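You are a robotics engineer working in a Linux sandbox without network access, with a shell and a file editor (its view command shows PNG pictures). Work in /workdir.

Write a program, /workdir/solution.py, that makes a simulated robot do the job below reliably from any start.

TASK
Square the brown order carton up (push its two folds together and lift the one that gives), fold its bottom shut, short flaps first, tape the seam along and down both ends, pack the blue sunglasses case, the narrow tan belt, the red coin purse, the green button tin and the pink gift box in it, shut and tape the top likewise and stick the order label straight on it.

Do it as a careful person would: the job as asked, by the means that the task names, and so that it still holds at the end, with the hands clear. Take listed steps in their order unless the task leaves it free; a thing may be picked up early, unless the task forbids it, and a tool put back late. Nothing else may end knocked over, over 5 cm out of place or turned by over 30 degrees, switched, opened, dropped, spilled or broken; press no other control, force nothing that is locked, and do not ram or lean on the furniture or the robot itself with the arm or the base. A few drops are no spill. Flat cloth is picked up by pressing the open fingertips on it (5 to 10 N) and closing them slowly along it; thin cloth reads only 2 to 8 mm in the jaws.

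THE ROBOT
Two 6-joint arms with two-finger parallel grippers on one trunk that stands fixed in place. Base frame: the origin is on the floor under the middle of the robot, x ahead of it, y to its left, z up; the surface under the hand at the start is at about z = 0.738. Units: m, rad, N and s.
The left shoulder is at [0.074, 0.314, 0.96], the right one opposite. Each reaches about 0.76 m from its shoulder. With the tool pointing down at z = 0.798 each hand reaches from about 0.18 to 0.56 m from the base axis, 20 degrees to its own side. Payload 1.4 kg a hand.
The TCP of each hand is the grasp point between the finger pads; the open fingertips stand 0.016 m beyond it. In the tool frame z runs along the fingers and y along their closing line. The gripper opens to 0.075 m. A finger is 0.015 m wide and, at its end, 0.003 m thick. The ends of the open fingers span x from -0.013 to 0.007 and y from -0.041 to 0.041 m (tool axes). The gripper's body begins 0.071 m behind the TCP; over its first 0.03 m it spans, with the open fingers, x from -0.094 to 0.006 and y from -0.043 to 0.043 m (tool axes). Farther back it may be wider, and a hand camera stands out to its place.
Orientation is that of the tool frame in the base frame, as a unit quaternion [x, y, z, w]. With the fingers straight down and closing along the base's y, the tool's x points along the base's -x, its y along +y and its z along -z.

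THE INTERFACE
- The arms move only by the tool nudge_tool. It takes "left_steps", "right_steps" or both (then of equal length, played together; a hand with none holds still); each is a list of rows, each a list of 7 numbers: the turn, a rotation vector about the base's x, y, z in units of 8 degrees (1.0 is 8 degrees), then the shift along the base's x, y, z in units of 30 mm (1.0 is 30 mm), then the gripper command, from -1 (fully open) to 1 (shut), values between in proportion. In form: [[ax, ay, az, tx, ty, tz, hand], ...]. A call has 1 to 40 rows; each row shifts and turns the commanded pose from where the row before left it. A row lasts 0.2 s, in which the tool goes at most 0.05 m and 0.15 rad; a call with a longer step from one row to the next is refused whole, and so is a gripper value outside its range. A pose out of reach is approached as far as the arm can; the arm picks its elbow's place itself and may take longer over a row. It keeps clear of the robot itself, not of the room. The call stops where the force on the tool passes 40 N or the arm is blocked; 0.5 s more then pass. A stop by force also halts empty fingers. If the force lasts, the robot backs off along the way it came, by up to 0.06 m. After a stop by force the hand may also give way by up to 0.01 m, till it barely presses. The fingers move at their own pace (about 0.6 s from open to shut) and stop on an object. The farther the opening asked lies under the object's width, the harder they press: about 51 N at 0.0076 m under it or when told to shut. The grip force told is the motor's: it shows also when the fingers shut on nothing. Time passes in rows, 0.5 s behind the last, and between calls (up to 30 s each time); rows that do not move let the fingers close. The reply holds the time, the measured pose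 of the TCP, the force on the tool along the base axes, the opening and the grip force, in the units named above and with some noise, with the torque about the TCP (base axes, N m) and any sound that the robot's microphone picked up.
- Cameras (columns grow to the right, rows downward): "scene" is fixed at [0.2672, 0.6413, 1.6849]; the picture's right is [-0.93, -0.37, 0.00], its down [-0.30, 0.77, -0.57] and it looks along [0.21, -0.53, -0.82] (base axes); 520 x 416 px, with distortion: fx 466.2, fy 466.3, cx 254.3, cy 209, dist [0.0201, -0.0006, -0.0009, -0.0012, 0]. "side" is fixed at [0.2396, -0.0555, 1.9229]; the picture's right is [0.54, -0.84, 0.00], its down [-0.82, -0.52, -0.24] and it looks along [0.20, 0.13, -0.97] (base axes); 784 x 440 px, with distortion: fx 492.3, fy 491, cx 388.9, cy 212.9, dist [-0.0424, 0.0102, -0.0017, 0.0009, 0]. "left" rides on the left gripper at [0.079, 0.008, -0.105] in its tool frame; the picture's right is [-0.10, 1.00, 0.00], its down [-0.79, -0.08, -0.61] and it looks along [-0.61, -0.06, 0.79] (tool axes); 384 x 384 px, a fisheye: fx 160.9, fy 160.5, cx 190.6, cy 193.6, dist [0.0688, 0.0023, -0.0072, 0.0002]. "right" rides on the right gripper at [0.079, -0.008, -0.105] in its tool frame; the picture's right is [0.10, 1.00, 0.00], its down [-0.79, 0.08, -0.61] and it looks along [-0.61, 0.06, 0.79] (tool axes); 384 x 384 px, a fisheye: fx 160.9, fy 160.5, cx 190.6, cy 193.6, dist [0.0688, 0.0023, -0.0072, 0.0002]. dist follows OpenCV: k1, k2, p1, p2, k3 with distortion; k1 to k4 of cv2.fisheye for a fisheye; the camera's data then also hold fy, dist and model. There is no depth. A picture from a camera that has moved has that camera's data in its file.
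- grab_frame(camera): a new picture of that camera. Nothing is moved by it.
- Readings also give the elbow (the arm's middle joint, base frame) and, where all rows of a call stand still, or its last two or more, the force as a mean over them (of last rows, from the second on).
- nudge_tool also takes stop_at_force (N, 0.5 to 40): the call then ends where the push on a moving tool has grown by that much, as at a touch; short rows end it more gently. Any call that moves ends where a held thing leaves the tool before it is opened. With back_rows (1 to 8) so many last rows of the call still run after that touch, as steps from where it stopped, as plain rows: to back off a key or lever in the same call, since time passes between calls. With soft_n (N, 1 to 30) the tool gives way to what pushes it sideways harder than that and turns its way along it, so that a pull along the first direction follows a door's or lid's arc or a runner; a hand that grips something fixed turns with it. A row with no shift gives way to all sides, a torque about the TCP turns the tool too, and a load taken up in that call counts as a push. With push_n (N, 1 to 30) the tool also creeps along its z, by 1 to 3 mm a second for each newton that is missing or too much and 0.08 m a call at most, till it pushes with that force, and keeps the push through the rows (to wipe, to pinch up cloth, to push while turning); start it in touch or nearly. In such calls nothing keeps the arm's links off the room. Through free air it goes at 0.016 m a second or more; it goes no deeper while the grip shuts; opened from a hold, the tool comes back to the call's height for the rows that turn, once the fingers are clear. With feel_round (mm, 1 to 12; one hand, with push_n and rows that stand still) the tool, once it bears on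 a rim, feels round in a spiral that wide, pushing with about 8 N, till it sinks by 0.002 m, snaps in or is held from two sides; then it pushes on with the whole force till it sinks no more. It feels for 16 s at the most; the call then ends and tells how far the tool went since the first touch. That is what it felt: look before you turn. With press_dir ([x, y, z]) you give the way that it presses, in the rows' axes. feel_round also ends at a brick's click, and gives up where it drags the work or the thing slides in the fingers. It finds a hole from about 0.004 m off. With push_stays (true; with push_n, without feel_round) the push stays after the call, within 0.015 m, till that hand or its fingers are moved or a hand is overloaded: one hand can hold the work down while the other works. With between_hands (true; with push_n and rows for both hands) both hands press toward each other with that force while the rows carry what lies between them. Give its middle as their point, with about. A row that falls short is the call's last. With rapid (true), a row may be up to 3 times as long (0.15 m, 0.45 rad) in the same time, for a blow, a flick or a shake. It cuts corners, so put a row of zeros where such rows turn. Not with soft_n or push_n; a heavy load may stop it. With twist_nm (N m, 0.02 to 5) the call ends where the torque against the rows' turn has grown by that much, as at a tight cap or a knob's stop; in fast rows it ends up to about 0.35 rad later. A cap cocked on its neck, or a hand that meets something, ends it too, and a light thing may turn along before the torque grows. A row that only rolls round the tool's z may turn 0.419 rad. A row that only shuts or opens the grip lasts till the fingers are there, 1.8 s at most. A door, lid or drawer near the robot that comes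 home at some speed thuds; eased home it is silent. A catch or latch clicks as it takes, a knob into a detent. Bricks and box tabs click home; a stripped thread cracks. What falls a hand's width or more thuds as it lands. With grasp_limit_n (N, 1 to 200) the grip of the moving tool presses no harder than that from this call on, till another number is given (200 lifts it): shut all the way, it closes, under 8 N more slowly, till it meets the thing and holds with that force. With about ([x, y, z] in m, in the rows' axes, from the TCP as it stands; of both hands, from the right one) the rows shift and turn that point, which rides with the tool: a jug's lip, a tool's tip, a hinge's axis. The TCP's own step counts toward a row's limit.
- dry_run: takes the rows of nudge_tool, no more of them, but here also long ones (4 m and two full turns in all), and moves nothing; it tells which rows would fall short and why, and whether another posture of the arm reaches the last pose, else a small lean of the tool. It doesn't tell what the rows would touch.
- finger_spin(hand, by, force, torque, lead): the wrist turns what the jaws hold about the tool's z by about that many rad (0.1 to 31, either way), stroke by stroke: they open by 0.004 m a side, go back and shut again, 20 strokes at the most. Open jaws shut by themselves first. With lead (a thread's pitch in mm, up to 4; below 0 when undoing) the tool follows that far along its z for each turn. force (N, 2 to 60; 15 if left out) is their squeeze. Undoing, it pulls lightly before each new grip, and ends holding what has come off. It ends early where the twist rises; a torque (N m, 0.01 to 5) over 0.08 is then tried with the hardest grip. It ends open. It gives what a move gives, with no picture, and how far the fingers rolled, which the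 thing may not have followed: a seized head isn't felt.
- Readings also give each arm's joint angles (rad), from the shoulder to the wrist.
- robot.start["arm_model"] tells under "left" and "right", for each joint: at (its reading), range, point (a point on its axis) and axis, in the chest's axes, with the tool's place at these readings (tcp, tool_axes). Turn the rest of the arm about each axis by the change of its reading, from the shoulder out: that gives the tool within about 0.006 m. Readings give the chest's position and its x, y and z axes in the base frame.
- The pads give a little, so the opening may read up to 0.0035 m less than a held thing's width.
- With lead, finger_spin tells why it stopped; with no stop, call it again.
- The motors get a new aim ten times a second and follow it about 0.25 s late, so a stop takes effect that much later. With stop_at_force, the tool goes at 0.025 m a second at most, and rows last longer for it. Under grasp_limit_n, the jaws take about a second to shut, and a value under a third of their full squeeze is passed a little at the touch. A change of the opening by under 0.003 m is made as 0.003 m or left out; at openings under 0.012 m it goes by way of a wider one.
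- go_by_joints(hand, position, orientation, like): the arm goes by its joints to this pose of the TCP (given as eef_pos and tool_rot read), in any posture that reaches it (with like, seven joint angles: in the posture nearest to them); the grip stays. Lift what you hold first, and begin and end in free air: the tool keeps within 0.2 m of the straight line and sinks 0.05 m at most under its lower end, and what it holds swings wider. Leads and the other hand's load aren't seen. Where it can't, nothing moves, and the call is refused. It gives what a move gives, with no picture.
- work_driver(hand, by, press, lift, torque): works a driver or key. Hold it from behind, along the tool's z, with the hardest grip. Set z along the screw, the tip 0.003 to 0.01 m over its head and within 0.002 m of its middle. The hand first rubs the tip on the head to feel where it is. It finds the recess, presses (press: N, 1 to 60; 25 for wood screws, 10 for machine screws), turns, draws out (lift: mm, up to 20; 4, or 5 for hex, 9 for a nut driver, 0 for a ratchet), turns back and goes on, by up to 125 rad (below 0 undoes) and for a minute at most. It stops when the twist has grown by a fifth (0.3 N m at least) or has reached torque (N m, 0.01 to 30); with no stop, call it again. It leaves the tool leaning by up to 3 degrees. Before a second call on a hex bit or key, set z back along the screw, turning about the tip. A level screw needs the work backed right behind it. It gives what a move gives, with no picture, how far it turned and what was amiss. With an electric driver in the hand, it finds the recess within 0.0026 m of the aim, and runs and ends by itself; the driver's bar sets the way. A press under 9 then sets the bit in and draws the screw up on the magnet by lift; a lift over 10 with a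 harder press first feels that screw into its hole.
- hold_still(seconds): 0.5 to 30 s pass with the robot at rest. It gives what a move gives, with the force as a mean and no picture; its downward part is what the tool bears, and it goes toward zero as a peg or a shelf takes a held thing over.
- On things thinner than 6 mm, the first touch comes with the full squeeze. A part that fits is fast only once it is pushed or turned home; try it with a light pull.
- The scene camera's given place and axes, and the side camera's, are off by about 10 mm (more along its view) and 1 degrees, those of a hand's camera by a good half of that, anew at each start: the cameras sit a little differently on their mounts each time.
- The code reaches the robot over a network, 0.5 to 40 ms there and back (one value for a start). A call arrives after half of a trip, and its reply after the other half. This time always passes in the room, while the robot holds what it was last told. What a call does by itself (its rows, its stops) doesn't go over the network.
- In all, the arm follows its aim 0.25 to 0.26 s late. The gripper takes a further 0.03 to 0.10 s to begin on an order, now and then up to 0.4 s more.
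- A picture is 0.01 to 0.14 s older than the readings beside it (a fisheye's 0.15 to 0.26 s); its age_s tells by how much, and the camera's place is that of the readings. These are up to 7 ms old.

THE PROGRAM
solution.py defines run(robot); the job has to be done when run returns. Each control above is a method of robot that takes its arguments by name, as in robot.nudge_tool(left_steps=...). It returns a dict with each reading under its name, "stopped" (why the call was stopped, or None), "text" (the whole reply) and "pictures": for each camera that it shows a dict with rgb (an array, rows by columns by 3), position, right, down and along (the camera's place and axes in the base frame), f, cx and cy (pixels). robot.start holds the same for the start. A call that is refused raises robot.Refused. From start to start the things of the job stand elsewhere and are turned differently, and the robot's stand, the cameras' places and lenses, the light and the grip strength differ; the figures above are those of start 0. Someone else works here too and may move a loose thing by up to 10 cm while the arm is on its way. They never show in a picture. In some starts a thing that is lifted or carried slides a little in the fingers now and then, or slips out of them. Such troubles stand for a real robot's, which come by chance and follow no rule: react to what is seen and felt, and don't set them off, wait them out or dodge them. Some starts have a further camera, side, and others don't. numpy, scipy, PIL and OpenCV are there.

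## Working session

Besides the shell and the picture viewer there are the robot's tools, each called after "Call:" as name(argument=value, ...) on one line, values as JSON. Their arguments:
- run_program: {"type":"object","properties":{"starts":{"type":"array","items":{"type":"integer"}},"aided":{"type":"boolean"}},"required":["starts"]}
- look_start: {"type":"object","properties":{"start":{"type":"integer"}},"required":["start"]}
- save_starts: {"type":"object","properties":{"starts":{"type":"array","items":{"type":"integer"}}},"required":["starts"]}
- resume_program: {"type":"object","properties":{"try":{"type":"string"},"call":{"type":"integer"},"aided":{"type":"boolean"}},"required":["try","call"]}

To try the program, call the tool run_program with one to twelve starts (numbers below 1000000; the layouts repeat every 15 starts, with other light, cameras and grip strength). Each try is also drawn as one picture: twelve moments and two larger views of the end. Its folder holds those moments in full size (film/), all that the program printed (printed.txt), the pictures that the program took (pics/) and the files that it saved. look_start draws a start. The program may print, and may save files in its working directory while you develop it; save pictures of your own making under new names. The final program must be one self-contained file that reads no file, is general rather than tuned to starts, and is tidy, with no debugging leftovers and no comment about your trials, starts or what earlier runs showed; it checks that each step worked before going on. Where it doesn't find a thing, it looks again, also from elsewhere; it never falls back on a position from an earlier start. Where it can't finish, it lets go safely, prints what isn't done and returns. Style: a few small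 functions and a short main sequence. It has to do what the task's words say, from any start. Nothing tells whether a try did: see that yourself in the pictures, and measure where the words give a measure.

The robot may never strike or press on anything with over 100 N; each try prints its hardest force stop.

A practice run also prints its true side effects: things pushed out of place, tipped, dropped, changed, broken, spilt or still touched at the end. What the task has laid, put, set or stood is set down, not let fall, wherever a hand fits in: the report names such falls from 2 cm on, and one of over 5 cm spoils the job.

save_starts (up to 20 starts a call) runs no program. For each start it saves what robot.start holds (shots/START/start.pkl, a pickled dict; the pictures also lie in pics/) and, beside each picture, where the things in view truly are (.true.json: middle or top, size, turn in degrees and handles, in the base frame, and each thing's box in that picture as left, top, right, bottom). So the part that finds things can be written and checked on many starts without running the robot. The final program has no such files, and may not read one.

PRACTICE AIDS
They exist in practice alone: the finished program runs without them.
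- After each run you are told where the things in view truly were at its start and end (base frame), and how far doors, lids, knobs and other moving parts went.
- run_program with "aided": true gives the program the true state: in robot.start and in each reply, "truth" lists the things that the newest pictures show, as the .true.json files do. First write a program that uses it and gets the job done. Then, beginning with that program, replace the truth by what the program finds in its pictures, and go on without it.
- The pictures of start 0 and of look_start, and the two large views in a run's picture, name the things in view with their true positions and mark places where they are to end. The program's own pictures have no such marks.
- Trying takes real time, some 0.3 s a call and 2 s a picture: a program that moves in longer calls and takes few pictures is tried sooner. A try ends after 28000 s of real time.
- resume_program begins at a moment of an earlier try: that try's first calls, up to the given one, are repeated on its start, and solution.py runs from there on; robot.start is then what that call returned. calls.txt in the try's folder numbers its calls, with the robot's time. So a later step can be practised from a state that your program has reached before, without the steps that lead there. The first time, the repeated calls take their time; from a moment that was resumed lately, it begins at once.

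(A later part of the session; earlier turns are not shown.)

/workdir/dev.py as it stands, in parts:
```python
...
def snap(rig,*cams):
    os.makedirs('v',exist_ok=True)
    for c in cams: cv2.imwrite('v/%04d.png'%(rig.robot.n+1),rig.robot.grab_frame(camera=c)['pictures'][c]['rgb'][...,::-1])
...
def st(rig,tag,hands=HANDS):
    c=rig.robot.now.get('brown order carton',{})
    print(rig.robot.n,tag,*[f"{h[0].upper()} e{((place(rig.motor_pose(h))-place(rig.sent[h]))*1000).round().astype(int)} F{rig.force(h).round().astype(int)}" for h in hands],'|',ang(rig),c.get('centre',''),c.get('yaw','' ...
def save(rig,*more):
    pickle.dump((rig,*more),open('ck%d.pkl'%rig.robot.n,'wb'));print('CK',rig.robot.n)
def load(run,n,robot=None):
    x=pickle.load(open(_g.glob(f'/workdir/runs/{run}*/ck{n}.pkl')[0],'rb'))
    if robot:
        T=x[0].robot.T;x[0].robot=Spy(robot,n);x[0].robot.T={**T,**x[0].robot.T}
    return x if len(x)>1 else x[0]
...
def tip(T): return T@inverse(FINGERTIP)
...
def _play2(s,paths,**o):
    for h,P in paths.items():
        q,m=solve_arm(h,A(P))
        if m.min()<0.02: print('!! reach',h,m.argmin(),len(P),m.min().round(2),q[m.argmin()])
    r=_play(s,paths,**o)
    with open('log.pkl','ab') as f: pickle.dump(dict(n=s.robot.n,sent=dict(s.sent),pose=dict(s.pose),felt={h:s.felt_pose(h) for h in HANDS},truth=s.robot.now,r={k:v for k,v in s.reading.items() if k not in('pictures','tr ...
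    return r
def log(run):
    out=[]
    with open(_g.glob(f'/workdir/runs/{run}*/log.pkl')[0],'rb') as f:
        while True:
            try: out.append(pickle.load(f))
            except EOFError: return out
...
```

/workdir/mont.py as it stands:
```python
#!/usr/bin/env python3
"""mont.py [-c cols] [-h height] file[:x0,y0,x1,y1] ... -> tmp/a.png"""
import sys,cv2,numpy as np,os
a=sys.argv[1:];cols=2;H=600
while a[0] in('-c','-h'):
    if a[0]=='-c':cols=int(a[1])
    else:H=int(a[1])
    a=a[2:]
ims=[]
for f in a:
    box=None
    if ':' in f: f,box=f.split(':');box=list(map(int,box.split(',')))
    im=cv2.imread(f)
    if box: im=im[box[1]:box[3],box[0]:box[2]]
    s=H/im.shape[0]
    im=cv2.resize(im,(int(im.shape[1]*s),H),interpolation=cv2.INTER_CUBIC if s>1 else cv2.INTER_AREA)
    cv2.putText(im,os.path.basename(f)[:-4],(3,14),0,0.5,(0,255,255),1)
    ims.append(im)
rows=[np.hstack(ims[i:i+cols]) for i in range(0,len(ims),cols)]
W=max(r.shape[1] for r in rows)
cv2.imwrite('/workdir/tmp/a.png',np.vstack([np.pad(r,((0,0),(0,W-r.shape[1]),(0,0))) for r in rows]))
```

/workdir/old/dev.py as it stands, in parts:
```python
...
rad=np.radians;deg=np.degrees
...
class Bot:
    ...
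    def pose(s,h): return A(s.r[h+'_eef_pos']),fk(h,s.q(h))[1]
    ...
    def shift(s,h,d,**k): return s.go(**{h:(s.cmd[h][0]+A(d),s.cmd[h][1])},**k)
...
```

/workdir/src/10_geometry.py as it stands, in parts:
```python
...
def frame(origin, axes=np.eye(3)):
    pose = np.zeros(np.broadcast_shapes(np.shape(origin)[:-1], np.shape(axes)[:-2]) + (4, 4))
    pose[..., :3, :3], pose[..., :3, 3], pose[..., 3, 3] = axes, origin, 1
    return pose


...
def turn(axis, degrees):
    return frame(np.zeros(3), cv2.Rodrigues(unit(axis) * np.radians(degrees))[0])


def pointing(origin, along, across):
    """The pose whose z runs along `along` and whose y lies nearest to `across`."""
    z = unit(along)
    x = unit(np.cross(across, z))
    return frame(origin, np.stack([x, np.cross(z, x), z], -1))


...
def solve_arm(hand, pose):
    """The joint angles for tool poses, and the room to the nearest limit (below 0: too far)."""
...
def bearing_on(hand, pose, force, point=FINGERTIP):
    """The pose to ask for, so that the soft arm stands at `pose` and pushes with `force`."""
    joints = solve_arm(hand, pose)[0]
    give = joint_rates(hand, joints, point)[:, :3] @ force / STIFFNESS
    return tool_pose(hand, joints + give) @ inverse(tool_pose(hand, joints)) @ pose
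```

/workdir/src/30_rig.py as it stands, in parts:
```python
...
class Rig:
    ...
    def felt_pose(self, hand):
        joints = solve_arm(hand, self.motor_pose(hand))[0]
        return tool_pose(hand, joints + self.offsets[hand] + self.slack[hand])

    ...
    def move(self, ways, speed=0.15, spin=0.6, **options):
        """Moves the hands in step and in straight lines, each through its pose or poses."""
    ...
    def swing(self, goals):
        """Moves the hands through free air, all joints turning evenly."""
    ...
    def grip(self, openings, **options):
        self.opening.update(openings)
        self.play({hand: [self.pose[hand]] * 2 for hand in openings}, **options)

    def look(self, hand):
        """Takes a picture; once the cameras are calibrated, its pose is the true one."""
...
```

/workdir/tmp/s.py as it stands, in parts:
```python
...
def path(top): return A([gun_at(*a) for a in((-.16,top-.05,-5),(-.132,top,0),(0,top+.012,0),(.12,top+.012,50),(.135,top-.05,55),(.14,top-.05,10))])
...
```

Call:
resume_program(try="017_start4", call=36, aided=true)

```text
start 4: the program ran to its end; ended at 86 s after 35 calls; force stops 1, the hardest at 40 N; side effects: ord carton right is still touched; ord carton back is still touched; picture: runs/019_start4/film.png
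truly, at the start (base frame, m): brown order carton middle [0.511, 0.155, 0.741], turned -95.0 degrees; blue sunglasses case middle [0.521, 0.509, 0.76], turned -55.0 degrees; brown order carton inside top [0.467, 0.159, 0.828], turned -95.0 degrees; narrow tan belt middle [0.565, 0.595, 0.757], turned -58.0 degrees; red coin purse middle [0.47, 0.43, 0.755], turned -53.0 degrees; green button tin middle [0.617, 0.51, 0.755], turned -38.0 degrees; pink gift box middle [0.419, 0.51, 0.758], turned -64.0 degrees; order label middle [0.549, -0.458, 0.814], turned -74.0 degrees; brown order carton back bottom flap middle [0.403, -0.006, 0.751], turned to 0.0 degrees (shut 90.0, open 0.0); brown order carton right bottom flap middle [0.404, -0.041, 0.744], turned to -0.0 degrees (shut 90.0, open 0.0); brown order carton front bottom flap middle [0.418, 0.163, 0.741], turned to 0.0 degrees (shut 90.0, open 0.0); brown order carton back wall middle [0.497, -0.014, 0.751], turned to 178.0 degrees (shut 90.0, open 0.0); brown order carton left bottom flap middle [0.425, 0.198, 0.748], turned to 0.0 degrees (shut 90.0, open 0.0); brown order carton left wall middle [0.514, 0.19, 0.748], turned to 2.0 degrees (shut 90.0, open 0.0); brown order carton back top flap middle [0.59, -0.022, 0.751], turned to 0.0 degrees (shut 90.0, open 0.0); cream picking tray middle [0.519, 0.508, 0.745], turned -58.0 degrees
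truly, at the end (base frame, m): brown order carton middle [0.408, -0.059, 0.741], turned -92.0 degrees; blue sunglasses case middle [0.521, 0.509, 0.76], turned -55.0 degrees; brown order carton inside top [0.363, -0.058, 0.828], turned -92.0 degrees; narrow tan belt middle [0.565, 0.595, 0.757], turned -58.0 degrees; red coin purse middle [0.47, 0.43, 0.755], turned -53.0 degrees; green button tin middle [0.617, 0.51, 0.755], turned -38.0 degrees; pink gift box middle [0.419, 0.51, 0.758], turned -64.0 degrees; order label middle [0.549, -0.458, 0.814], turned -74.0 degrees; brown order carton left wall middle [0.411, 0.035, 0.824], turned to 70.8 degrees (shut 90.0, open 0.0); brown order carton right wall middle [0.403, -0.209, 0.823], turned to 70.8 degrees (shut 90.0, open 0.0); brown order carton back wall middle [0.406, -0.115, 0.905], turned to 109.2 degrees (shut 90.0, open 0.0); brown order carton left bottom flap middle [0.321, 0.038, 0.824], turned to 0.0 degrees (shut 90.0, open 0.0); brown order carton left top flap middle [0.501, 0.03, 0.824], turned to 1.2 degrees (shut 90.0, open 0.0); brown order carton right bottom flap middle [0.313, -0.206, 0.822], turned to -0.0 degrees (shut 90.0, open 0.0); brown order carton back top flap middle [0.5, -0.118, 0.905], turned to 0.0 degrees (shut 90.0, open 0.0); brown order carton back bottom flap middle [0.312, -0.111, 0.905], turned to 0.0 degrees (shut 90.0, open 0.0)
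truly, parts that move: brown order carton back bottom flap turns from 90 (shut) to 0 (open) degrees: 0 at the start, 0 to 0 on the way, 0 at the end; brown order carton right bottom flap turns from 90 (shut) to 0 (open) degrees: -0 at the start, -0 to -0 on the way, -0 at the end; brown order carton front bottom flap turns from 90 (shut) to 0 (open) degrees: 0 at the start, 0 to 0 on the way, 0 at the end; brown order carton back wall turns from 90 (shut) to 0 (open) degrees: 178 at the start, 45 to 178 on the way, 109.2 at the end; brown order carton left bottom flap turns from 90 (shut) to 0 (open) degrees: 0 at the start, 0 to 0 on the way, 0 at the end; brown order carton left wall turns from 90 (shut) to 0 (open) degrees: 2 at the start, 2 to 135 on the way, 70.8 at the end; brown order carton back top flap turns from 90 (shut) to 0 (open) degrees: 0 at the start, 0 to 0 on the way, 0 at the end; brown order carton left top flap turns from 90 (shut) to 0 (open) degrees: 0 at the start, 0 to 2 on the way, 1.2 at the end
40 6 L e[ 1  7 -1] F[2 6 6] R e[ -3 -18  -3] F[ 1 -6 -1] | lw=2 [0.414, 0.122, 0.748] -90.0 4
41 12 L e[ 1 17 -7] F[-1 11  6] R e[ -6 -35  -3] F[ 3 -9  0] | lw=2 [0.415, 0.122, 0.749] -90.0 4
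42 15 L e[  2  22 -11] F[ 1 14  7] R e[ -8 -42  -5] F[  0 -14   1] | lw=11 [0.414, 0.122, 0.741] -90.0 0
43 20 L e[ 1 13 -8] F[0 8 2] R e[ -5 -22  -3] F[ 0 -6 -1] | lw=14 [0.414, 0.122, 0.745] -90.0 2
44 35 L e[ 1 11 -7] F[-1  7  1] R e[ -5 -28   0] F[ -3 -10   0] | lw=20 [0.414, 0.123, 0.752] -91.0 6
45 50 L e[ 2  9 -6] F[0 3 1] R e[ -2 -15   2] F[-3 -6  2] | lw=49 [0.416, 0.122, 0.741] -90.0 0
46 65 L e[ 2  9 -6] F[0 4 0] R e[ -3 -17   3] F[-3 -6  3] | lw=64 [0.415, 0.122, 0.742] -91.0 0
!! reach right 2 3 -0.0 [0.592 0.939 0.725 1.54  1.675 0.61 ]
47 78 L e[ 4 16 -7] F[ 2 10  7] R e[ -5 -13   3] F[-3 -5  2] | lw=75 [0.417, 0.104, 0.742] -91.0 0
!! reach right 0 3 0.01 [0.589 0.928 0.738 1.531 1.667 0.605]
  # 48 ['stopped in row 3 (left hand): the force on the tool passed its limit at 40 N (the readings are from after the stop); the commanded pose is now the measured one']
48 90 L e[0 0 0] F[1 0 2] R e[0 0 0] F[4 0 2] | lw=78 [0.416, 0.09, 0.742] -91.0 0
CK 51
53 90 L e[ 1  6 -6] F[-2  2  0] R e[ 1 -1  1] F[-4 -3 -1] | lw=92 rw=92 [0.416, 0.06, 0.742] -90.0 1
54 back L e[ 0  3 -4] F[0 1 0] R e[2 3 1] F[2 0 0] | lw=42 rw=42 [0.414, 0.057, 0.742] -90.0 0
57 110 L e[ 0  2 -4] F[-1  1  0] R e[1 0 2] F[-2 -2  0] | lw=113 rw=113 [0.415, 0.0, 0.744] -90.0 1
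58 back L e[ 0  1 -3] F[-2  2  0] R e[1 5 1] F[4 0 1] | lw=62 rw=62 [0.414, -0.001, 0.741] -90.0 0
61 120 L e[-1  1 -4] F[ 0  1 -1] R e[-1  0  1] F[-5 -4  1] | lw=124 rw=124 [0.413, -0.028, 0.743] -90.0 1
62 back L e[-1  1 -4] F[ 0  1 -1] R e[ 1  5 -1] F[3 0 1] | lw=72 rw=72 [0.413, -0.029, 0.741] -90.0 0
65 130 L e[-1  1 -3] F[ 0  2 -3] R e[-3 -5  4] F[-3 -5  4] | ltf=2 lw=135 rw=135 [0.408, -0.06, 0.746] -92.0 2
66 back L e[-1  0 -3] F[ 0 -1 -1] R e[-3  5  6] F[ 3 -1 12] | ltf=1 lw=83 rw=83 [0.408, -0.06, 0.741] -92.0 0
68 back L e[-1  0 -3] F[ 0 -1  0] R e[-3 -1  5] F[ 2 -3  7] | ltf=1 lw=70 rw=70 [0.408, -0.059, 0.741] -92.0 0
CK 71
```

```bash
cd /workdir && python mont.py -c 3 -h 400 runs/019_start4/v/*.png
```

```text
(no output)
```

View /workdir/tmp/a.png

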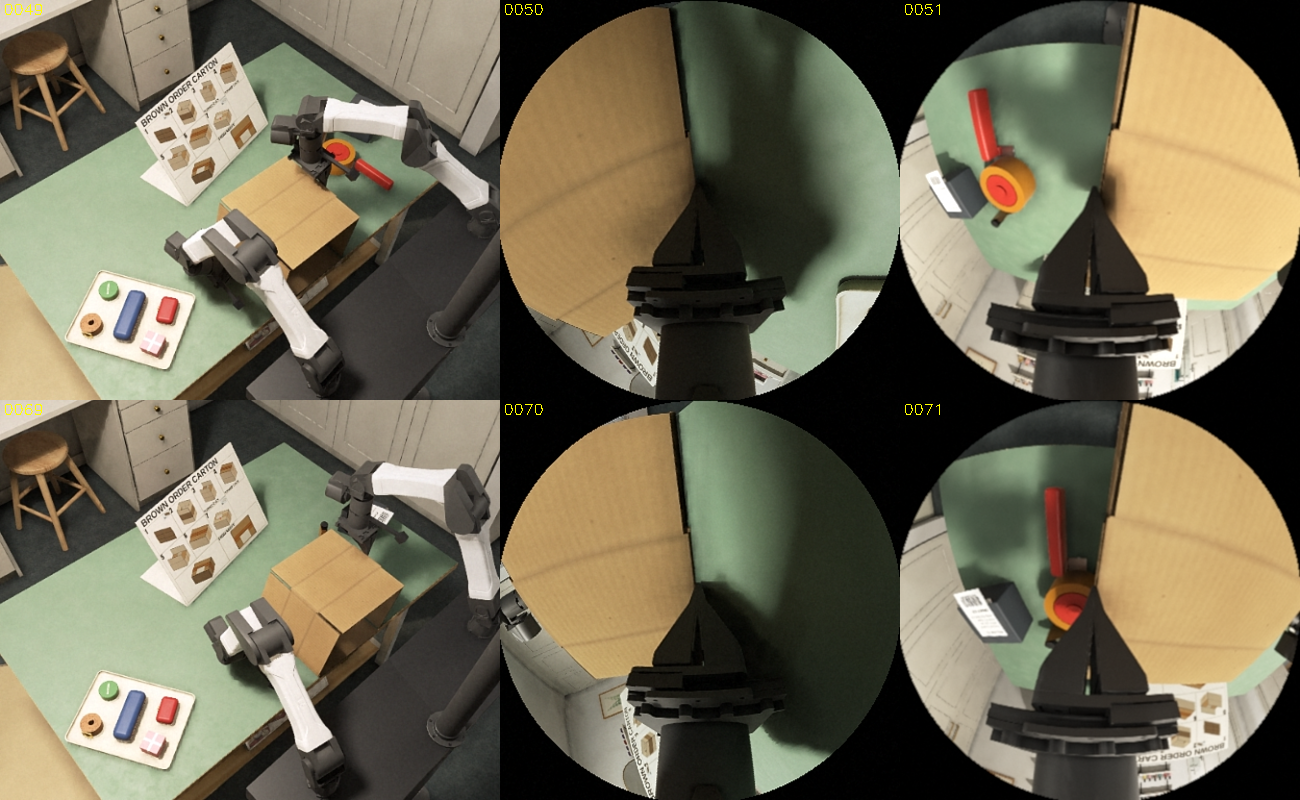

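```bash
cd /workdir && cat > solution.py <<'E'
import sys; sys.path.insert(0,'/workdir')
from dev import *
def run(robot):
    rig,C=load('019',51,robot)
    def P(h,a,z,t,fa=0,fz=0): return bearing_on(h,tip(C@shift(0,-a,z)@turn(X,-t*SIDE[h])@pointing([0,0,0],-Z,Y)),C[:3,:3]@[0,-fa,fz])
    def at(th,s,ll,lr,r=.15):
        c,n=np.cos(rad(th)),np.sin(rad(th))
        return {LEFT:P(LEFT,s-.006+.012*c,.014,ll),RIGHT:P(RIGHT,s+.24+r*c+.007*n,.004+r*n-.007*c,lr)}
    rig.move({LEFT:at(78,.033,45,20)[LEFT],RIGHT:at(78,.033,45,30,.16)[RIGHT]},.06)
    rig.move({RIGHT:[at(t,.033,45,35,.16)[RIGHT] for t in (70,60,50,40,30,20)]},.08);st(rig,'from78')
    s=.033
    for top in (95,110,120,130,137):
        th=rig.robot.T['left wall']['now']
        rig.move({RIGHT:[at(t,s,45,35,.16 if th<60 else .15)[RIGHT] for t in np.linspace(th-10,min(top,100),6)]},.08)
        s2=.033-.12*np.cos(rad(top));ll=min(65,top-45)
        rig.move(at(top,s2,ll,15),.06);st(rig,top)
        rig.move({h:[at(t,k,ll,15)[h] for t,k in zip(np.linspace(top,top-35,4),np.linspace(s2,s,4))] for h in HANDS},.08);st(rig,'half')
        rig.move({RIGHT:shift(0,-.08,0)@rig.pose[RIGHT]});st(rig,'back')
        rig.robot.hold_still(seconds=3);st(rig,'wait')
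    snap(rig,'scene','left','right');save(rig)
E
```

```text
(no output)
```

Call:
resume_program(try="019_start4", call=51, aided=true)

```text
start 4: the program ran to its end; ended at 134 s after 30 calls; force stops 1, the hardest at 40 N; side effects: none; picture: runs/020_start4/film.png
truly, at the start (base frame, m): brown order carton middle [0.511, 0.155, 0.741], turned -95.0 degrees; blue sunglasses case middle [0.521, 0.509, 0.76], turned -55.0 degrees; brown order carton inside top [0.467, 0.159, 0.828], turned -95.0 degrees; narrow tan belt middle [0.565, 0.595, 0.757], turned -58.0 degrees; red coin purse middle [0.47, 0.43, 0.755], turned -53.0 degrees; green button tin middle [0.617, 0.51, 0.755], turned -38.0 degrees; pink gift box middle [0.419, 0.51, 0.758], turned -64.0 degrees; order label middle [0.549, -0.458, 0.814], turned -74.0 degrees; brown order carton back bottom flap middle [0.403, -0.006, 0.751], turned to 0.0 degrees (shut 90.0, open 0.0); brown order carton right bottom flap middle [0.404, -0.041, 0.744], turned to -0.0 degrees (shut 90.0, open 0.0); brown order carton front bottom flap middle [0.418, 0.163, 0.741], turned to 0.0 degrees (shut 90.0, open 0.0); brown order carton back wall middle [0.497, -0.014, 0.751], turned to 178.0 degrees (shut 90.0, open 0.0); brown order carton left bottom flap middle [0.425, 0.198, 0.748], turned to 0.0 degrees (shut 90.0, open 0.0); brown order carton left wall middle [0.514, 0.19, 0.748], turned to 2.0 degrees (shut 90.0, open 0.0); brown order carton back top flap middle [0.59, -0.022, 0.751], turned to 0.0 degrees (shut 90.0, open 0.0); cream picking tray middle [0.519, 0.508, 0.745], turned -58.0 degrees
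truly, at the end (base frame, m): brown order carton middle [0.41, 0.091, 0.741], turned -87.0 degrees; blue sunglasses case middle [0.521, 0.509, 0.76], turned -55.0 degrees; brown order carton inside top [0.366, 0.089, 0.828], turned -87.0 degrees; narrow tan belt middle [0.565, 0.595, 0.757], turned -58.0 degrees; red coin purse middle [0.47, 0.43, 0.755], turned -53.0 degrees; green button tin middle [0.617, 0.51, 0.755], turned -38.0 degrees; pink gift box middle [0.419, 0.51, 0.758], turned -64.0 degrees; order label middle [0.549, -0.458, 0.814], turned -74.0 degrees; brown order carton left wall middle [0.409, 0.126, 0.748], turned to 2.0 degrees (shut 90.0, open 0.0); brown order carton left top flap middle [0.498, 0.131, 0.748], turned to 0.0 degrees (shut 90.0, open 0.0); brown order carton left bottom flap middle [0.319, 0.122, 0.748], turned to 0.0 degrees (shut 90.0, open 0.0); brown order carton back wall middle [0.418, -0.078, 0.751], turned to 178.0 degrees (shut 90.0, open 0.0); brown order carton front top flap middle [0.504, 0.096, 0.741], turned to 0.0 degrees (shut 90.0, open 0.0); brown order carton front bottom flap middle [0.317, 0.087, 0.741], turned to 0.0 degrees (shut 90.0, open 0.0); brown order carton back bottom flap middle [0.325, -0.083, 0.751], turned to 0.0 degrees (shut 90.0, open 0.0); brown order carton back top flap middle [0.512, -0.074, 0.751], turned to 0.0 degrees (shut 90.0, open 0.0)
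truly, parts that move: brown order carton back bottom flap turns from 90 (shut) to 0 (open) degrees: 0 at the start, 0 to 0 on the way, 0 at the end; brown order carton right bottom flap turns from 90 (shut) to 0 (open) degrees: -0 at the start, -0 to -0 on the way, -0 at the end; brown order carton front bottom flap turns from 90 (shut) to 0 (open) degrees: 0 at the start, 0 to 0 on the way, 0 at the end; brown order carton back wall turns from 90 (shut) to 0 (open) degrees: 178 at the start, 101.4 to 178 on the way, 178 at the end; brown order carton left bottom flap turns from 90 (shut) to 0 (open) degrees: 0 at the start, 0 to 0 on the way, 0 at the end; brown order carton left wall turns from 90 (shut) to 0 (open) degrees: 2 at the start, 2 to 78.6 on the way, 2 at the end; brown order carton back top flap turns from 90 (shut) to 0 (open) degrees: 0 at the start, 0 to 0 on the way, 0 at the end; brown order carton left top flap turns from 90 (shut) to 0 (open) degrees: 0 at the start, 0 to 0 on the way, 0 at the end
53 from78 L e[ 0  2 -3] F[ 0  2 -1] R e[3 4 0] F[ 0 -1  1] | lw=24 rw=24 [0.415, 0.094, 0.746] -90.0 2
55 95 L e[ 0  3 -3] F[-1  1  0] R e[1 2 2] F[-3 -3 -1] | lw=77 rw=77 [0.414, 0.086, 0.769] -90.0 13
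56 half L e[ 0  0 -1] F[-1  0  1] R e[2 3 0] F[ 2 -1 -1] | lw=57 rw=57 [0.414, 0.088, 0.757] -90.0 8
57 back L e[ 0  0 -1] F[-2  0  2] R e[ 2  5 -1] F[ 2  1 -1] | lw=21 rw=21 [0.414, 0.09, 0.741] -90.0 0
58 wait L e[ 0  0 -1] F[-2  0  2] R e[ 2  5 -1] F[ 2  1 -1] | lw=21 rw=21 [0.414, 0.09, 0.741] -90.0 0
60 110 L e[0 0 0] F[-3 -2  1] R e[2 6 1] F[-3 -1 -1] | lw=9 [0.414, 0.09, 0.741] -90.0 0
61 half L e[ 2 -3  1] F[-1 -1  1] R e[ 2  5 -2] F[1 0 0] | lw=9 rw=9 [0.414, 0.09, 0.741] -90.0 0
62 back L e[ 1 -2  1] F[0 0 1] R e[ 2  5 -3] F[3 1 0] | lw=9 rw=9 [0.414, 0.09, 0.741] -90.0 0
63 wait L e[ 1 -2  1] F[0 0 1] R e[ 2  5 -3] F[3 1 0] | lw=9 rw=9 [0.414, 0.09, 0.741] -90.0 0
65 120 L e[-1 -1 -2] F[-2 -1  1] R e[3 6 1] F[-3  0 -1] | lw=2 rw=2 [0.414, 0.09, 0.741] -90.0 0
66 half L e[ 1 -2  1] F[-2 -1  1] R e[ 2  6 -1] F[3 2 0] | lw=2 rw=2 [0.414, 0.09, 0.741] -90.0 0
67 back L e[ 1 -2  1] F[-1 -1  1] R e[ 3  5 -1] F[ 3  0 -1] | lw=2 rw=2 [0.414, 0.09, 0.741] -90.0 0
68 wait L e[ 1 -2  1] F[-1 -1  1] R e[ 3  5 -1] F[ 3  0 -1] | lw=2 rw=2 [0.414, 0.09, 0.741] -90.0 0
70 130 L e[-1  0 -3] F[ 2  1 -1] R e[2 6 1] F[-2 -2 -1] | lw=2 rw=2 [0.411, 0.091, 0.741] -89.0 0
71 half L e[ 1 -2  2] F[-2 -1  2] R e[ 2  8 -2] F[2 1 0] | lw=2 rw=2 [0.411, 0.091, 0.741] -89.0 0
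72 back L e[ 1 -2  2] F[-1 -1  1] R e[2 5 0] F[4 1 0] | lw=2 rw=2 [0.411, 0.091, 0.741] -89.0 0
73 wait L e[ 1 -2  2] F[-1 -1  1] R e[2 5 0] F[4 1 0] | lw=2 rw=2 [0.411, 0.091, 0.741] -89.0 0
75 137 L e[ 0 -1  0] F[-1  0  2] R e[1 6 1] F[-3 -1 -1] | lw=2 rw=2 [0.41, 0.091, 0.741] -87.0 0
76 half L e[ 2 -2  2] F[-1 -1  1] R e[2 6 0] F[ 0  0 -1] | lw=2 rw=2 [0.41, 0.091, 0.741] -87.0 0
77 back L e[ 2 -2  2] F[-2  0  0] R e[ 3  5 -1] F[3 2 1] | lw=2 rw=2 [0.41, 0.091, 0.741] -87.0 0
78 wait L e[ 2 -2  2] F[-2  0  0] R e[ 3  5 -1] F[3 2 1] | lw=2 rw=2 [0.41, 0.091, 0.741] -87.0 0
CK 81
```

```bash
cd /workdir && cat >> dev.py <<'E'
def at_call(rig,run,n):
    l=[l for l in log(run) if l['n']<=n][-1];rig.sent,rig.pose=l['sent'],l['pose'];rig.reading=rig.robot.start if 'left_eef_pos' in rig.robot.start else l['r'];rig.robot.n=n
    if 'opening' in l: rig.opening=l['opening'];rig.slack=l['slack']
E
sed -i "s/pickle.dump(dict(n=s.robot.n,sent=dict(s.sent),/pickle.dump(dict(n=s.robot.n,opening=dict(s.opening),slack=dict(s.slack),sent=dict(s.sent),/" dev.py
cat > solution.py <<'E'
import sys; sys.path.insert(0,'/workdir')
from dev import *
def run(robot):
    rig,C=load('019',51,robot);at_call(rig,'019',65)
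    for k in range(8):
        rig.move({RIGHT:shift(0,-.01,.012)@rig.pose[RIGHT]},.04);st(rig,k,[RIGHT])
    rig.robot.hold_still(seconds=5);st(rig,'wait')
    snap(rig,'scene');save(rig,C)
E
```

```text
(no output)
```

Call:
resume_program(try="019_start4", call=65, aided=true)

```text
start 4: the program ran to its end; ended at 93 s after 10 calls; force stops 0; side effects: ord carton left is still touched; picture: runs/021_start4/film.png
truly, at the start (base frame, m): brown order carton middle [0.511, 0.155, 0.741], turned -95.0 degrees; blue sunglasses case middle [0.521, 0.509, 0.76], turned -55.0 degrees; brown order carton inside top [0.467, 0.159, 0.828], turned -95.0 degrees; narrow tan belt middle [0.565, 0.595, 0.757], turned -58.0 degrees; red coin purse middle [0.47, 0.43, 0.755], turned -53.0 degrees; green button tin middle [0.617, 0.51, 0.755], turned -38.0 degrees; pink gift box middle [0.419, 0.51, 0.758], turned -64.0 degrees; order label middle [0.549, -0.458, 0.814], turned -74.0 degrees; brown order carton back bottom flap middle [0.403, -0.006, 0.751], turned to 0.0 degrees (shut 90.0, open 0.0); brown order carton right bottom flap middle [0.404, -0.041, 0.744], turned to -0.0 degrees (shut 90.0, open 0.0); brown order carton front bottom flap middle [0.418, 0.163, 0.741], turned to 0.0 degrees (shut 90.0, open 0.0); brown order carton back wall middle [0.497, -0.014, 0.751], turned to 178.0 degrees (shut 90.0, open 0.0); brown order carton left bottom flap middle [0.425, 0.198, 0.748], turned to 0.0 degrees (shut 90.0, open 0.0); brown order carton left wall middle [0.514, 0.19, 0.748], turned to 2.0 degrees (shut 90.0, open 0.0); brown order carton back top flap middle [0.59, -0.022, 0.751], turned to 0.0 degrees (shut 90.0, open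 0.0); cream picking tray middle [0.519, 0.508, 0.745], turned -58.0 degrees
truly, at the end (base frame, m): brown order carton middle [0.41, -0.053, 0.741], turned -91.0 degrees; blue sunglasses case middle [0.521, 0.509, 0.76], turned -55.0 degrees; narrow tan belt middle [0.565, 0.595, 0.757], turned -58.0 degrees; red coin purse middle [0.47, 0.43, 0.755], turned -53.0 degrees; green button tin middle [0.617, 0.51, 0.755], turned -38.0 degrees; pink gift box middle [0.419, 0.51, 0.758], turned -64.0 degrees; order label middle [0.549, -0.458, 0.814], turned -74.0 degrees; brown order carton back wall middle [0.409, -0.1, 0.908], turned to 106.2 degrees (shut 90.0, open 0.0); brown order carton left wall middle [0.413, 0.045, 0.825], turned to 73.8 degrees (shut 90.0, open 0.0); brown order carton back top flap middle [0.503, -0.103, 0.908], turned to 0.0 degrees (shut 90.0, open 0.0); brown order carton left bottom flap middle [0.323, 0.047, 0.825], turned to 0.0 degrees (shut 90.0, open 0.0); brown order carton left top flap middle [0.503, 0.042, 0.825], turned to 1.3 degrees (shut 90.0, open 0.0); brown order carton back bottom flap middle [0.315, -0.098, 0.908], turned to 0.0 degrees (shut 90.0, open 0.0); brown order carton front bottom flap middle [0.316, -0.051, 0.741], turned to 0.5 degrees (shut 90.0, open 0.0); brown order carton right wall middle [0.407, -0.199, 0.824], turned to 73.8 degrees (shut 90.0, open 0.0); brown order carton right top flap middle [0.497, -0.201, 0.824], turned to 0.0 degrees (shut 90.0, open 0.0)
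truly, parts that move: brown order carton back bottom flap turns from 90 (shut) to 0 (open) degrees: 0 at the start, 0 to 0 on the way, 0 at the end; brown order carton right bottom flap turns from 90 (shut) to 0 (open) degrees: -0 at the start, -0 to -0 on the way, -0 at the end; brown order carton front bottom flap turns from 90 (shut) to 0 (open) degrees: 0 at the start, 0 to 0.5 on the way, 0.5 at the end; brown order carton back wall turns from 90 (shut) to 0 (open) degrees: 178 at the start, 45 to 178 on the way, 106.2 at the end; brown order carton left bottom flap turns from 90 (shut) to 0 (open) degrees: 0 at the start, 0 to 0 on the way, 0 at the end; brown order carton left wall turns from 90 (shut) to 0 (open) degrees: 2 at the start, 2 to 135 on the way, 73.8 at the end; brown order carton back top flap turns from 90 (shut) to 0 (open) degrees: 0 at the start, 0 to 0 on the way, 0 at the end; brown order carton right wall turns from 90 (shut) to 0 (open) degrees: 78.6 at the start, 42.5 to 135 on the way, 73.8 at the end
66 0 R e[-1  0  0] F[4 1 0] | ltf=1 lw=131 rw=131 [0.409, -0.057, 0.745] -92.0 2
67 1 R e[ 1  3 -1] F[4 1 1] | ltf=1 lw=124 rw=124 [0.41, -0.053, 0.745] -92.0 0
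68 2 R e[ 2  5 -1] F[2 0 2] | ltf=1 lw=116 rw=116 [0.41, -0.053, 0.742] -91.0 1
69 3 R e[ 2  4 -1] F[0 0 0] | ltf=1 lw=104 rw=104 [0.41, -0.053, 0.742] -91.0 0
70 4 R e[ 1  5 -1] F[ 0  0 -1] | ltf=1 lw=79 rw=79 [0.41, -0.053, 0.741] -91.0 0
71 5 R e[ 2  4 -1] F[-3  0 -1] | ltf=1 lw=74 rw=74 [0.41, -0.053, 0.741] -91.0 0
72 6 R e[ 2  5 -1] F[ 0  1 -1] | ltf=1 lw=73 rw=73 [0.41, -0.053, 0.741] -91.0 0
!! reach right 1 2 0.02 [0.392 0.655 0.971 1.519 1.593 0.398]
73 7 R e[ 2  5 -1] F[0 0 0] | ltf=1 lw=73 rw=73 [0.41, -0.053, 0.741] -91.0 0
74 wait L e[-1  1 -3] F[ 2  1 -1] R e[ 2  5 -1] F[0 0 0] | ltf=1 lw=73 rw=73 [0.41, -0.053, 0.741] -91.0 0
CK 75
```

```bash
cd /workdir && cat > solution.py <<'E'
import sys; sys.path.insert(0,'/workdir')
from dev import *
def run(robot):
    rig,C=load('019',51,robot);at_call(rig,'019',65)
    rig.robot.hold_still(seconds=25);st(rig,'wait')
    rig.move({RIGHT:shift(0,-.06,.072)@rig.pose[RIGHT]},.01);st(rig,'off',[RIGHT])
    rig.robot.hold_still(seconds=5);st(rig,'wait')
    snap(rig,'scene');save(rig,C)
E
cat > tmp/t.py <<'E'
import sys; sys.path.insert(0,'/workdir')
from dev import *
def sq(h,c,phase,tilt,flip):
    s=SIDE[h]
    return tip(frame(c)@turn(Y,phase)@shift(0,.124*s,0)@turn(Z,tilt*s)@pointing([0,0,0],-s*Y,Z*s*flip))
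for flip in(1,-1):
  for tilt in (15,25,35):
    for x in (.35,.42,.5):
        print(flip,tilt,x,[[round(float(solve_arm(LEFT,sq(LEFT,[x,0,z],p,tilt,flip))[1]),1) for p in range(-60,161,20)] for z in(.825,.92)])
E
python tmp/t.py
```

```text
1 15 0.35 [[-1.5, -1.4, -1.2, -0.9, -0.4, 0.3, 0.3, 0.2, 0.2, 0.2, 0.2, -0.2], [-1.5, -1.3, -1.0, -0.5, 0.1, 0.3, 0.3, 0.2, 0.2, 0.2, -0.0, -0.4]]
1 15 0.42 [[-1.3, -1.1, -0.9, -0.5, -0.0, 0.3, 0.2, 0.2, 0.2, 0.2, -0.1, -0.5], [-1.2, -1.0, -0.7, -0.2, 0.3, 0.3, 0.2, 0.2, 0.2, 0.1, -0.3, -0.7]]
1 15 0.5 [[-0.9, -0.8, -0.5, -0.2, 0.3, 0.2, 0.2, 0.2, 0.2, 0.0, -0.6, -1.0], [-0.9, -0.7, -0.4, 0.1, 0.3, 0.2, 0.2, 0.2, 0.2, -0.2, -0.7, -1.0]]
1 25 0.35 [[-1.5, -1.4, -1.3, -1.0, -0.6, 0.2, 0.3, 0.4, 0.4, 0.4, 0.1, -0.3], [-1.5, -1.4, -1.2, -0.7, 0.0, 0.2, 0.5, 0.4, 0.4, 0.3, -0.1, -0.5]]
1 25 0.42 [[-1.3, -1.1, -1.0, -0.6, -0.1, 0.4, 0.5, 0.4, 0.4, 0.4, -0.2, -0.8], [-1.2, -1.1, -0.8, -0.3, 0.3, 0.5, 0.5, 0.4, 0.4, 0.1, -0.4, -1.0]]
1 25 0.5 [[-1.0, -0.8, -0.6, -0.3, 0.2, 0.5, 0.4, 0.4, 0.4, -0.1, -0.8, -1.4], [-1.0, -0.8, -0.5, -0.0, 0.5, 0.5, 0.4, 0.4, 0.3, -0.5, -0.9, -1.4]]
1 35 0.35 [[-1.5, -1.4, -1.4, -1.2, -0.7, 0.1, 0.3, 0.6, 0.6, 0.5, 0.1, -0.4], [-1.5, -1.5, -1.3, -0.8, -0.0, 0.2, 0.5, 0.6, 0.6, 0.2, -0.2, -0.6]]
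1 35 0.42 [[-1.3, -1.2, -1.0, -0.7, -0.2, 0.4, 0.6, 0.6, 0.6, 0.3, -0.3, -0.8], [-1.3, -1.1, -0.9, -0.4, 0.2, 0.5, 0.7, 0.6, 0.5, -0.0, -0.6, -1.0]]
1 35 0.5 [[-1.0, -0.9, -0.7, -0.4, 0.1, 0.6, 0.7, 0.6, 0.5, -0.3, -1.1, -1.9], [-1.0, -0.8, -0.6, -0.1, 0.5, 0.6, 0.7, 0.6, 0.2, -0.5, -1.2, -1.8]]
-1 15 0.35 [[-1.5, -1.3, -0.9, -0.5, 0.0, 0.2, 0.2, 0.2, 0.2, 0.2, 0.3, 0.1], [-1.4, -1.1, -0.7, -0.2, 0.2, 0.2, 0.2, 0.2, 0.2, 0.2, 0.1, -0.2]]
-1 15 0.42 [[-1.2, -1.0, -0.6, -0.2, 0.2, 0.2, 0.2, 0.2, 0.2, 0.2, 0.1, -0.2], [-1.1, -0.8, -0.4, 0.1, 0.2, 0.2, 0.2, 0.2, 0.2, 0.2, -0.1, -0.4]]
-1 15 0.5 [[-0.9, -0.6, -0.3, 0.1, 0.2, 0.2, 0.2, 0.2, 0.2, 0.2, -0.2, -0.7], [-0.8, -0.5, -0.1, 0.2, 0.2, 0.2, 0.2, 0.2, 0.2, 0.0, -0.4, -0.7]]
-1 25 0.35 [[-1.6, -1.3, -1.0, -0.6, -0.1, 0.4, 0.4, 0.4, 0.4, 0.4, 0.3, -0.0], [-1.5, -1.2, -0.8, -0.3, 0.3, 0.4, 0.4, 0.4, 0.4, 0.4, 0.0, -0.3]]
-1 25 0.42 [[-1.3, -1.0, -0.7, -0.3, 0.2, 0.4, 0.4, 0.4, 0.4, 0.4, 0.0, -0.3], [-1.2, -0.9, -0.5, -0.0, 0.4, 0.4, 0.4, 0.4, 0.4, 0.2, -0.2, -0.5]]
-1 25 0.5 [[-0.9, -0.7, -0.4, -0.0, 0.4, 0.4, 0.4, 0.4, 0.4, 0.1, -0.4, -0.8], [-0.9, -0.6, -0.2, 0.2, 0.4, 0.4, 0.4, 0.4, 0.4, -0.1, -0.6, -1.0]]
-1 35 0.35 [[-1.6, -1.4, -1.2, -0.8, -0.3, 0.3, 0.5, 0.5, 0.5, 0.5, 0.2, -0.2], [-1.5, -1.3, -1.0, -0.4, 0.2, 0.3, 0.5, 0.5, 0.5, 0.3, -0.0, -0.4]]
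-1 35 0.42 [[-1.3, -1.1, -0.8, -0.4, 0.1, 0.5, 0.5, 0.5, 0.5, 0.4, -0.1, -0.5], [-1.2, -1.0, -0.6, -0.1, 0.5, 0.5, 0.5, 0.5, 0.5, 0.1, -0.3, -0.6]]
-1 35 0.5 [[-1.0, -0.8, -0.5, -0.1, 0.4, 0.5, 0.5, 0.5, 0.5, 0.0, -0.6, -0.9], [-0.9, -0.7, -0.3, 0.1, 0.5, 0.5, 0.5, 0.5, 0.3, -0.2, -0.8, -1.0]]
```

Call:
resume_program(try="019_start4", call=65, aided=true)

```text
start 4: the program ran to its end; ended at 121 s after 5 calls; force stops 0; side effects: ord carton left is still touched; picture: runs/022_start4/film.png
truly, at the start (base frame, m): brown order carton middle [0.511, 0.155, 0.741], turned -95.0 degrees; blue sunglasses case middle [0.521, 0.509, 0.76], turned -55.0 degrees; brown order carton inside top [0.467, 0.159, 0.828], turned -95.0 degrees; narrow tan belt middle [0.565, 0.595, 0.757], turned -58.0 degrees; red coin purse middle [0.47, 0.43, 0.755], turned -53.0 degrees; green button tin middle [0.617, 0.51, 0.755], turned -38.0 degrees; pink gift box middle [0.419, 0.51, 0.758], turned -64.0 degrees; order label middle [0.549, -0.458, 0.814], turned -74.0 degrees; brown order carton back bottom flap middle [0.403, -0.006, 0.751], turned to 0.0 degrees (shut 90.0, open 0.0); brown order carton right bottom flap middle [0.404, -0.041, 0.744], turned to -0.0 degrees (shut 90.0, open 0.0); brown order carton front bottom flap middle [0.418, 0.163, 0.741], turned to 0.0 degrees (shut 90.0, open 0.0); brown order carton back wall middle [0.497, -0.014, 0.751], turned to 178.0 degrees (shut 90.0, open 0.0); brown order carton left bottom flap middle [0.425, 0.198, 0.748], turned to 0.0 degrees (shut 90.0, open 0.0); brown order carton left wall middle [0.514, 0.19, 0.748], turned to 2.0 degrees (shut 90.0, open 0.0); brown order carton back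 top flap middle [0.59, -0.022, 0.751], turned to 0.0 degrees (shut 90.0, open 0.0); cream picking tray middle [0.519, 0.508, 0.745], turned -58.0 degrees
truly, at the end (base frame, m): brown order carton middle [0.409, -0.053, 0.742], turned -92.0 degrees; blue sunglasses case middle [0.521, 0.509, 0.76], turned -55.0 degrees; narrow tan belt middle [0.565, 0.595, 0.757], turned -58.0 degrees; red coin purse middle [0.47, 0.43, 0.755], turned -53.0 degrees; green button tin middle [0.617, 0.51, 0.755], turned -38.0 degrees; pink gift box middle [0.419, 0.51, 0.758], turned -64.0 degrees; order label middle [0.549, -0.458, 0.814], turned -74.0 degrees; brown order carton back wall middle [0.41, -0.05, 0.915], turned to 88.6 degrees (shut 90.0, open 0.0); brown order carton left wall middle [0.413, 0.07, 0.829], turned to 91.4 degrees (shut 90.0, open 0.0); brown order carton back top flap middle [0.503, -0.052, 0.915], turned to 0.0 degrees (shut 90.0, open 0.0); brown order carton left bottom flap middle [0.323, 0.073, 0.829], turned to 0.0 degrees (shut 90.0, open 0.0); brown order carton left top flap middle [0.503, 0.067, 0.829], turned to 1.3 degrees (shut 90.0, open 0.0); brown order carton back bottom flap middle [0.316, -0.047, 0.915], turned to 0.0 degrees (shut 90.0, open 0.0); brown order carton right wall middle [0.406, -0.173, 0.828], turned to 91.4 degrees (shut 90.0, open 0.0); brown order carton right top flap middle [0.496, -0.176, 0.828], turned to -0.0 degrees (shut 90.0, open 0.0); brown order carton front bottom flap middle [0.316, -0.05, 0.742], turned to 0.5 degrees (shut 90.0, open 0.0)
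truly, parts that move: brown order carton back bottom flap turns from 90 (shut) to 0 (open) degrees: 0 at the start, 0 to 0 on the way, 0 at the end; brown order carton right bottom flap turns from 90 (shut) to 0 (open) degrees: -0 at the start, -0 to -0 on the way, -0 at the end; brown order carton front bottom flap turns from 90 (shut) to 0 (open) degrees: 0 at the start, 0 to 0.5 on the way, 0.5 at the end; brown order carton back wall turns from 90 (shut) to 0 (open) degrees: 178 at the start, 45 to 178 on the way, 88.6 at the end; brown order carton left bottom flap turns from 90 (shut) to 0 (open) degrees: 0 at the start, 0 to 0 on the way, 0 at the end; brown order carton left wall turns from 90 (shut) to 0 (open) degrees: 2 at the start, 2 to 135 on the way, 91.4 at the end; brown order carton back top flap turns from 90 (shut) to 0 (open) degrees: 0 at the start, 0 to 0 on the way, 0 at the end; brown order carton right wall turns from 90 (shut) to 0 (open) degrees: 135 at the start, 91.4 to 135 on the way, 91.4 at the end
66 wait L e[-1  1 -3] F[ 0  1 -2] R e[-3 -5  4] F[-3 -6  4] | ltf=2 lw=135 rw=135 [0.408, -0.06, 0.746] -92.0 2
68 off R e[ 3  5 -2] F[3 1 2] | ltf=1 lw=91 rw=91 [0.409, -0.053, 0.742] -92.0 0
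69 wait L e[-1  1 -3] F[ 0  0 -1] R e[ 3  5 -2] F[3 1 2] | ltf=1 lw=91 rw=91 [0.409, -0.053, 0.742] -92.0 0
CK 70
```

```bash
cd /workdir && cat > solution.py <<'E'
import sys; sys.path.insert(0,'/workdir')
from dev import *
def run(robot):
    rig,C=load('022',70,robot)
    K=frame([.4095,-.0515,.828])@turn(Z,-2)
    def sq(K,d,f,up=.027,phase=25,tilt=22):
        return {h:bearing_on(h,tip(K@shift(0,(.124+d)*s,up)@turn(Y,phase)@turn(Z,tilt*s)@pointing([0,0,0],-s*Y,-Z*s)),-s*f*K[:3,1]) for h,s in SIDE.items()}
    rig.move({LEFT:shift(0,.04,.02)@rig.pose[LEFT],RIGHT:shift(0,-.08,.0)@rig.pose[RIGHT]})
    rig.opening={h:.06 for h in HANDS}
    rig.swing(sq(K,.04,0,.06));rig.move(sq(K,.02,0));rig.move(sq(K,.003,5),.04);st(rig,'sq');snap(rig,'scene')
    rig.move(sq(shift(z=.02)@K,.003,5),.06);st(rig,'up')
    for a in (0,15,30,45,60,75,90):
        K=shift(.43,0.02,.739+.015+.089*np.cos(rad(a))+.136*np.sin(rad(a)))@turn(Y,a)
        rig.move(sq(K,.003,5),.1)
    st(rig,a);K=shift(z=-.015)@K;rig.move(sq(K,.003,5),.04);st(rig,'down');snap(rig,'scene')
    rig.move(sq(K,.03,0),.04);st(rig,'off');snap(rig,'scene');print(rig.robot.now['left wall'],rig.robot.T['back wall']);save(rig,K)
    rig.opening={LEFT:.075,RIGHT:.075}
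    rig.move({h:shift(0,.03*s,.12)@rig.pose[h] for h,s in SIDE.items()})
    rig.swing({LEFT:pointing([.42,0.0,1.09],[.15,-1,-.1],-X),RIGHT:pointing([.53,-.12,1.15],[1,0,-.1],Y)})
    rig.look(LEFT).__setattr__('a',0);T=[rig.felt_pose(RIGHT)]
    rig.swing({RIGHT:pointing([.53,-.09,1.15],[1,0,-.1],Z)});rig.look(LEFT);T.append(rig.felt_pose(RIGHT))
    rig.swing({RIGHT:pointing([.53,-.13,1.15],[1,0,-.1],-Z)});rig.look(LEFT);T.append(rig.felt_pose(RIGHT))
    rig.grip({RIGHT:0});rig.look(LEFT);T.append(rig.felt_pose(RIGHT));save(rig,T)
E
```

```text
(no output)
```

Call:
resume_program(try="022_start4", call=70, aided=true)

```text
start 4: the program ran to its end; ended at 161 s after 26 calls; force stops 0; side effects: none; picture: runs/023_start4/film.png
truly, at the start (base frame, m): brown order carton middle [0.511, 0.155, 0.741], turned -95.0 degrees; blue sunglasses case middle [0.521, 0.509, 0.76], turned -55.0 degrees; brown order carton inside top [0.467, 0.159, 0.828], turned -95.0 degrees; narrow tan belt middle [0.565, 0.595, 0.757], turned -58.0 degrees; red coin purse middle [0.47, 0.43, 0.755], turned -53.0 degrees; green button tin middle [0.617, 0.51, 0.755], turned -38.0 degrees; pink gift box middle [0.419, 0.51, 0.758], turned -64.0 degrees; order label middle [0.549, -0.458, 0.814], turned -74.0 degrees; brown order carton back bottom flap middle [0.403, -0.006, 0.751], turned to 0.0 degrees (shut 90.0, open 0.0); brown order carton right bottom flap middle [0.404, -0.041, 0.744], turned to -0.0 degrees (shut 90.0, open 0.0); brown order carton front bottom flap middle [0.418, 0.163, 0.741], turned to 0.0 degrees (shut 90.0, open 0.0); brown order carton back wall middle [0.497, -0.014, 0.751], turned to 178.0 degrees (shut 90.0, open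 0.0); brown order carton left bottom flap middle [0.425, 0.198, 0.748], turned to 0.0 degrees (shut 90.0, open 0.0); brown order carton left wall middle [0.514, 0.19, 0.748], turned to 2.0 degrees (shut 90.0, open 0.0); brown order carton back top flap middle [0.59, -0.022, 0.751], turned to 0.0 degrees (shut 90.0, open 0.0); cream picking tray middle [0.519, 0.508, 0.745], turned -58.0 degrees
truly, at the end (base frame, m): blue sunglasses case middle [0.521, 0.509, 0.76], turned -55.0 degrees; brown order carton inside top [0.313, 0.028, 0.828], turned -76.0 degrees; narrow tan belt middle [0.565, 0.595, 0.757], turned -58.0 degrees; red coin purse middle [0.47, 0.43, 0.755], turned -53.0 degrees; green button tin middle [0.617, 0.51, 0.755], turned -38.0 degrees; pink gift box middle [0.419, 0.51, 0.758], turned -64.0 degrees; order label middle [0.549, -0.458, 0.814], turned -74.0 degrees; brown order carton back wall middle [0.376, -0.04, 0.894], turned to 118.3 degrees (shut 90.0, open 0.0); brown order carton back top flap middle [0.467, -0.018, 0.894], turned to 1.1 degrees (shut 90.0, open 0.0); brown order carton back bottom flap middle [0.284, -0.062, 0.894], turned to 0.3 degrees (shut 90.0, open 0.0); brown order carton right wall middle [0.395, -0.119, 0.817], turned to 61.7 degrees (shut 90.0, open 0.0); brown order carton left wall middle [0.338, 0.117, 0.819], turned to 61.7 degrees (shut 90.0, open 0.0); brown order carton right top flap middle [0.482, -0.099, 0.816], turned to -1.4 degrees (shut 90.0, open 0.0); brown order carton left top flap middle [0.425, 0.138, 0.818], turned to 0.9 degrees (shut 90.0, open 0.0); brown order carton right bottom flap middle [0.307, -0.14, 0.817], turned to -0.0 degrees (shut 90.0, open 0.0); brown order carton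 left bottom flap middle [0.25, 0.096, 0.819], turned to 0.0 degrees (shut 90.0, open 0.0)
truly, parts that move: brown order carton back bottom flap turns from 90 (shut) to 0 (open) degrees: 0 at the start, 0 to 0.3 on the way, 0.3 at the end; brown order carton right bottom flap turns from 90 (shut) to 0 (open) degrees: -0 at the start, -0 to -0 on the way, -0 at the end; brown order carton front bottom flap turns from 90 (shut) to 0 (open) degrees: 0 at the start, 0 to 0.5 on the way, 0.5 at the end; brown order carton back wall turns from 90 (shut) to 0 (open) degrees: 178 at the start, 45 to 178 on the way, 118.3 at the end; brown order carton left bottom flap turns from 90 (shut) to 0 (open) degrees: 0 at the start, 0 to 0 on the way, 0 at the end; brown order carton left wall turns from 90 (shut) to 0 (open) degrees: 2 at the start, 2 to 135 on the way, 61.7 at the end; brown order carton back top flap turns from 90 (shut) to 0 (open) degrees: 0 at the start, 0 to 1.3 on the way, 1.1 at the end; brown order carton right wall turns from 90 (shut) to 0 (open) degrees: 135 at the start, 61.7 to 135 on the way, 61.7 at the end
74 sq L e[2 3 0] F[-1 12  2] R e[5 0 1] F[ -2 -12   3] | ltf=1 lw=89 rw=89 [0.41, -0.047, 0.741] -91.0 0
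76 up L e[ 3  3 -2] F[ 0 10 -2] R e[ 8  0 -3] F[  0 -11  -2] | ltf=1 lw=88 rw=88 [0.412, -0.046, 0.757] -90.0 0
83 90 L e[1 0 3] F[-1  3  1] R e[ 7  3 18] F[-4 -4  9] | btf=1 ltf=1 lw=75 rw=75 [0.381, 0.058, 0.746] -90.0 5
84 down L e[1 1 3] F[-2  6  2] R e[10  1 31] F[-3 -8 13] | btf=1 ltf=1 lw=74 rw=74 [0.381, 0.057, 0.749] -90.0 6
86 off L e[ 1 -1  1] F[-3 -1  1] R e[12  3 24] F[-4 -3 10] | btf=1 lw=64 rtf=-1 rw=64 [0.371, 0.049, 0.748] -85.0 5
{'name': 'brown order carton left wall', 'centre': [0.371, 0.135, 0.827], 'moves': 'turns', 'axis': [-0.99, -0.08, 0.08], 'pivot': [0.38, 0.097, 0.903], 'now': 64.5, 'shut_open': [90.0, 0.0]} {'name': 'brown order carton back wall', 'centre': [0.391, -0.022, 0.905], 'moves': 'turns', 'axis': [-0.99, -0.08, 0.08], 'pivot': [0.401, -0.142, 0.903], 'now': 115.5, 'shut_open': [90.0, 0.0]}
CK 87
!! reach left 4 5 -0.39 [-0.212  0.892  1.126  1.924  0.51   1.168]
!! reach right 4 5 -0.22 [-0.118  0.82   1.228  1.757  0.446  1.322]
!! reach left 34 35 -0.9 [ 0.375  0.224  2.178 -0.636  0.532  2.958]
!! reach right 0 35 -0.17 [-0.099  0.798  1.244  1.703  0.493  1.286]
CK 96
```

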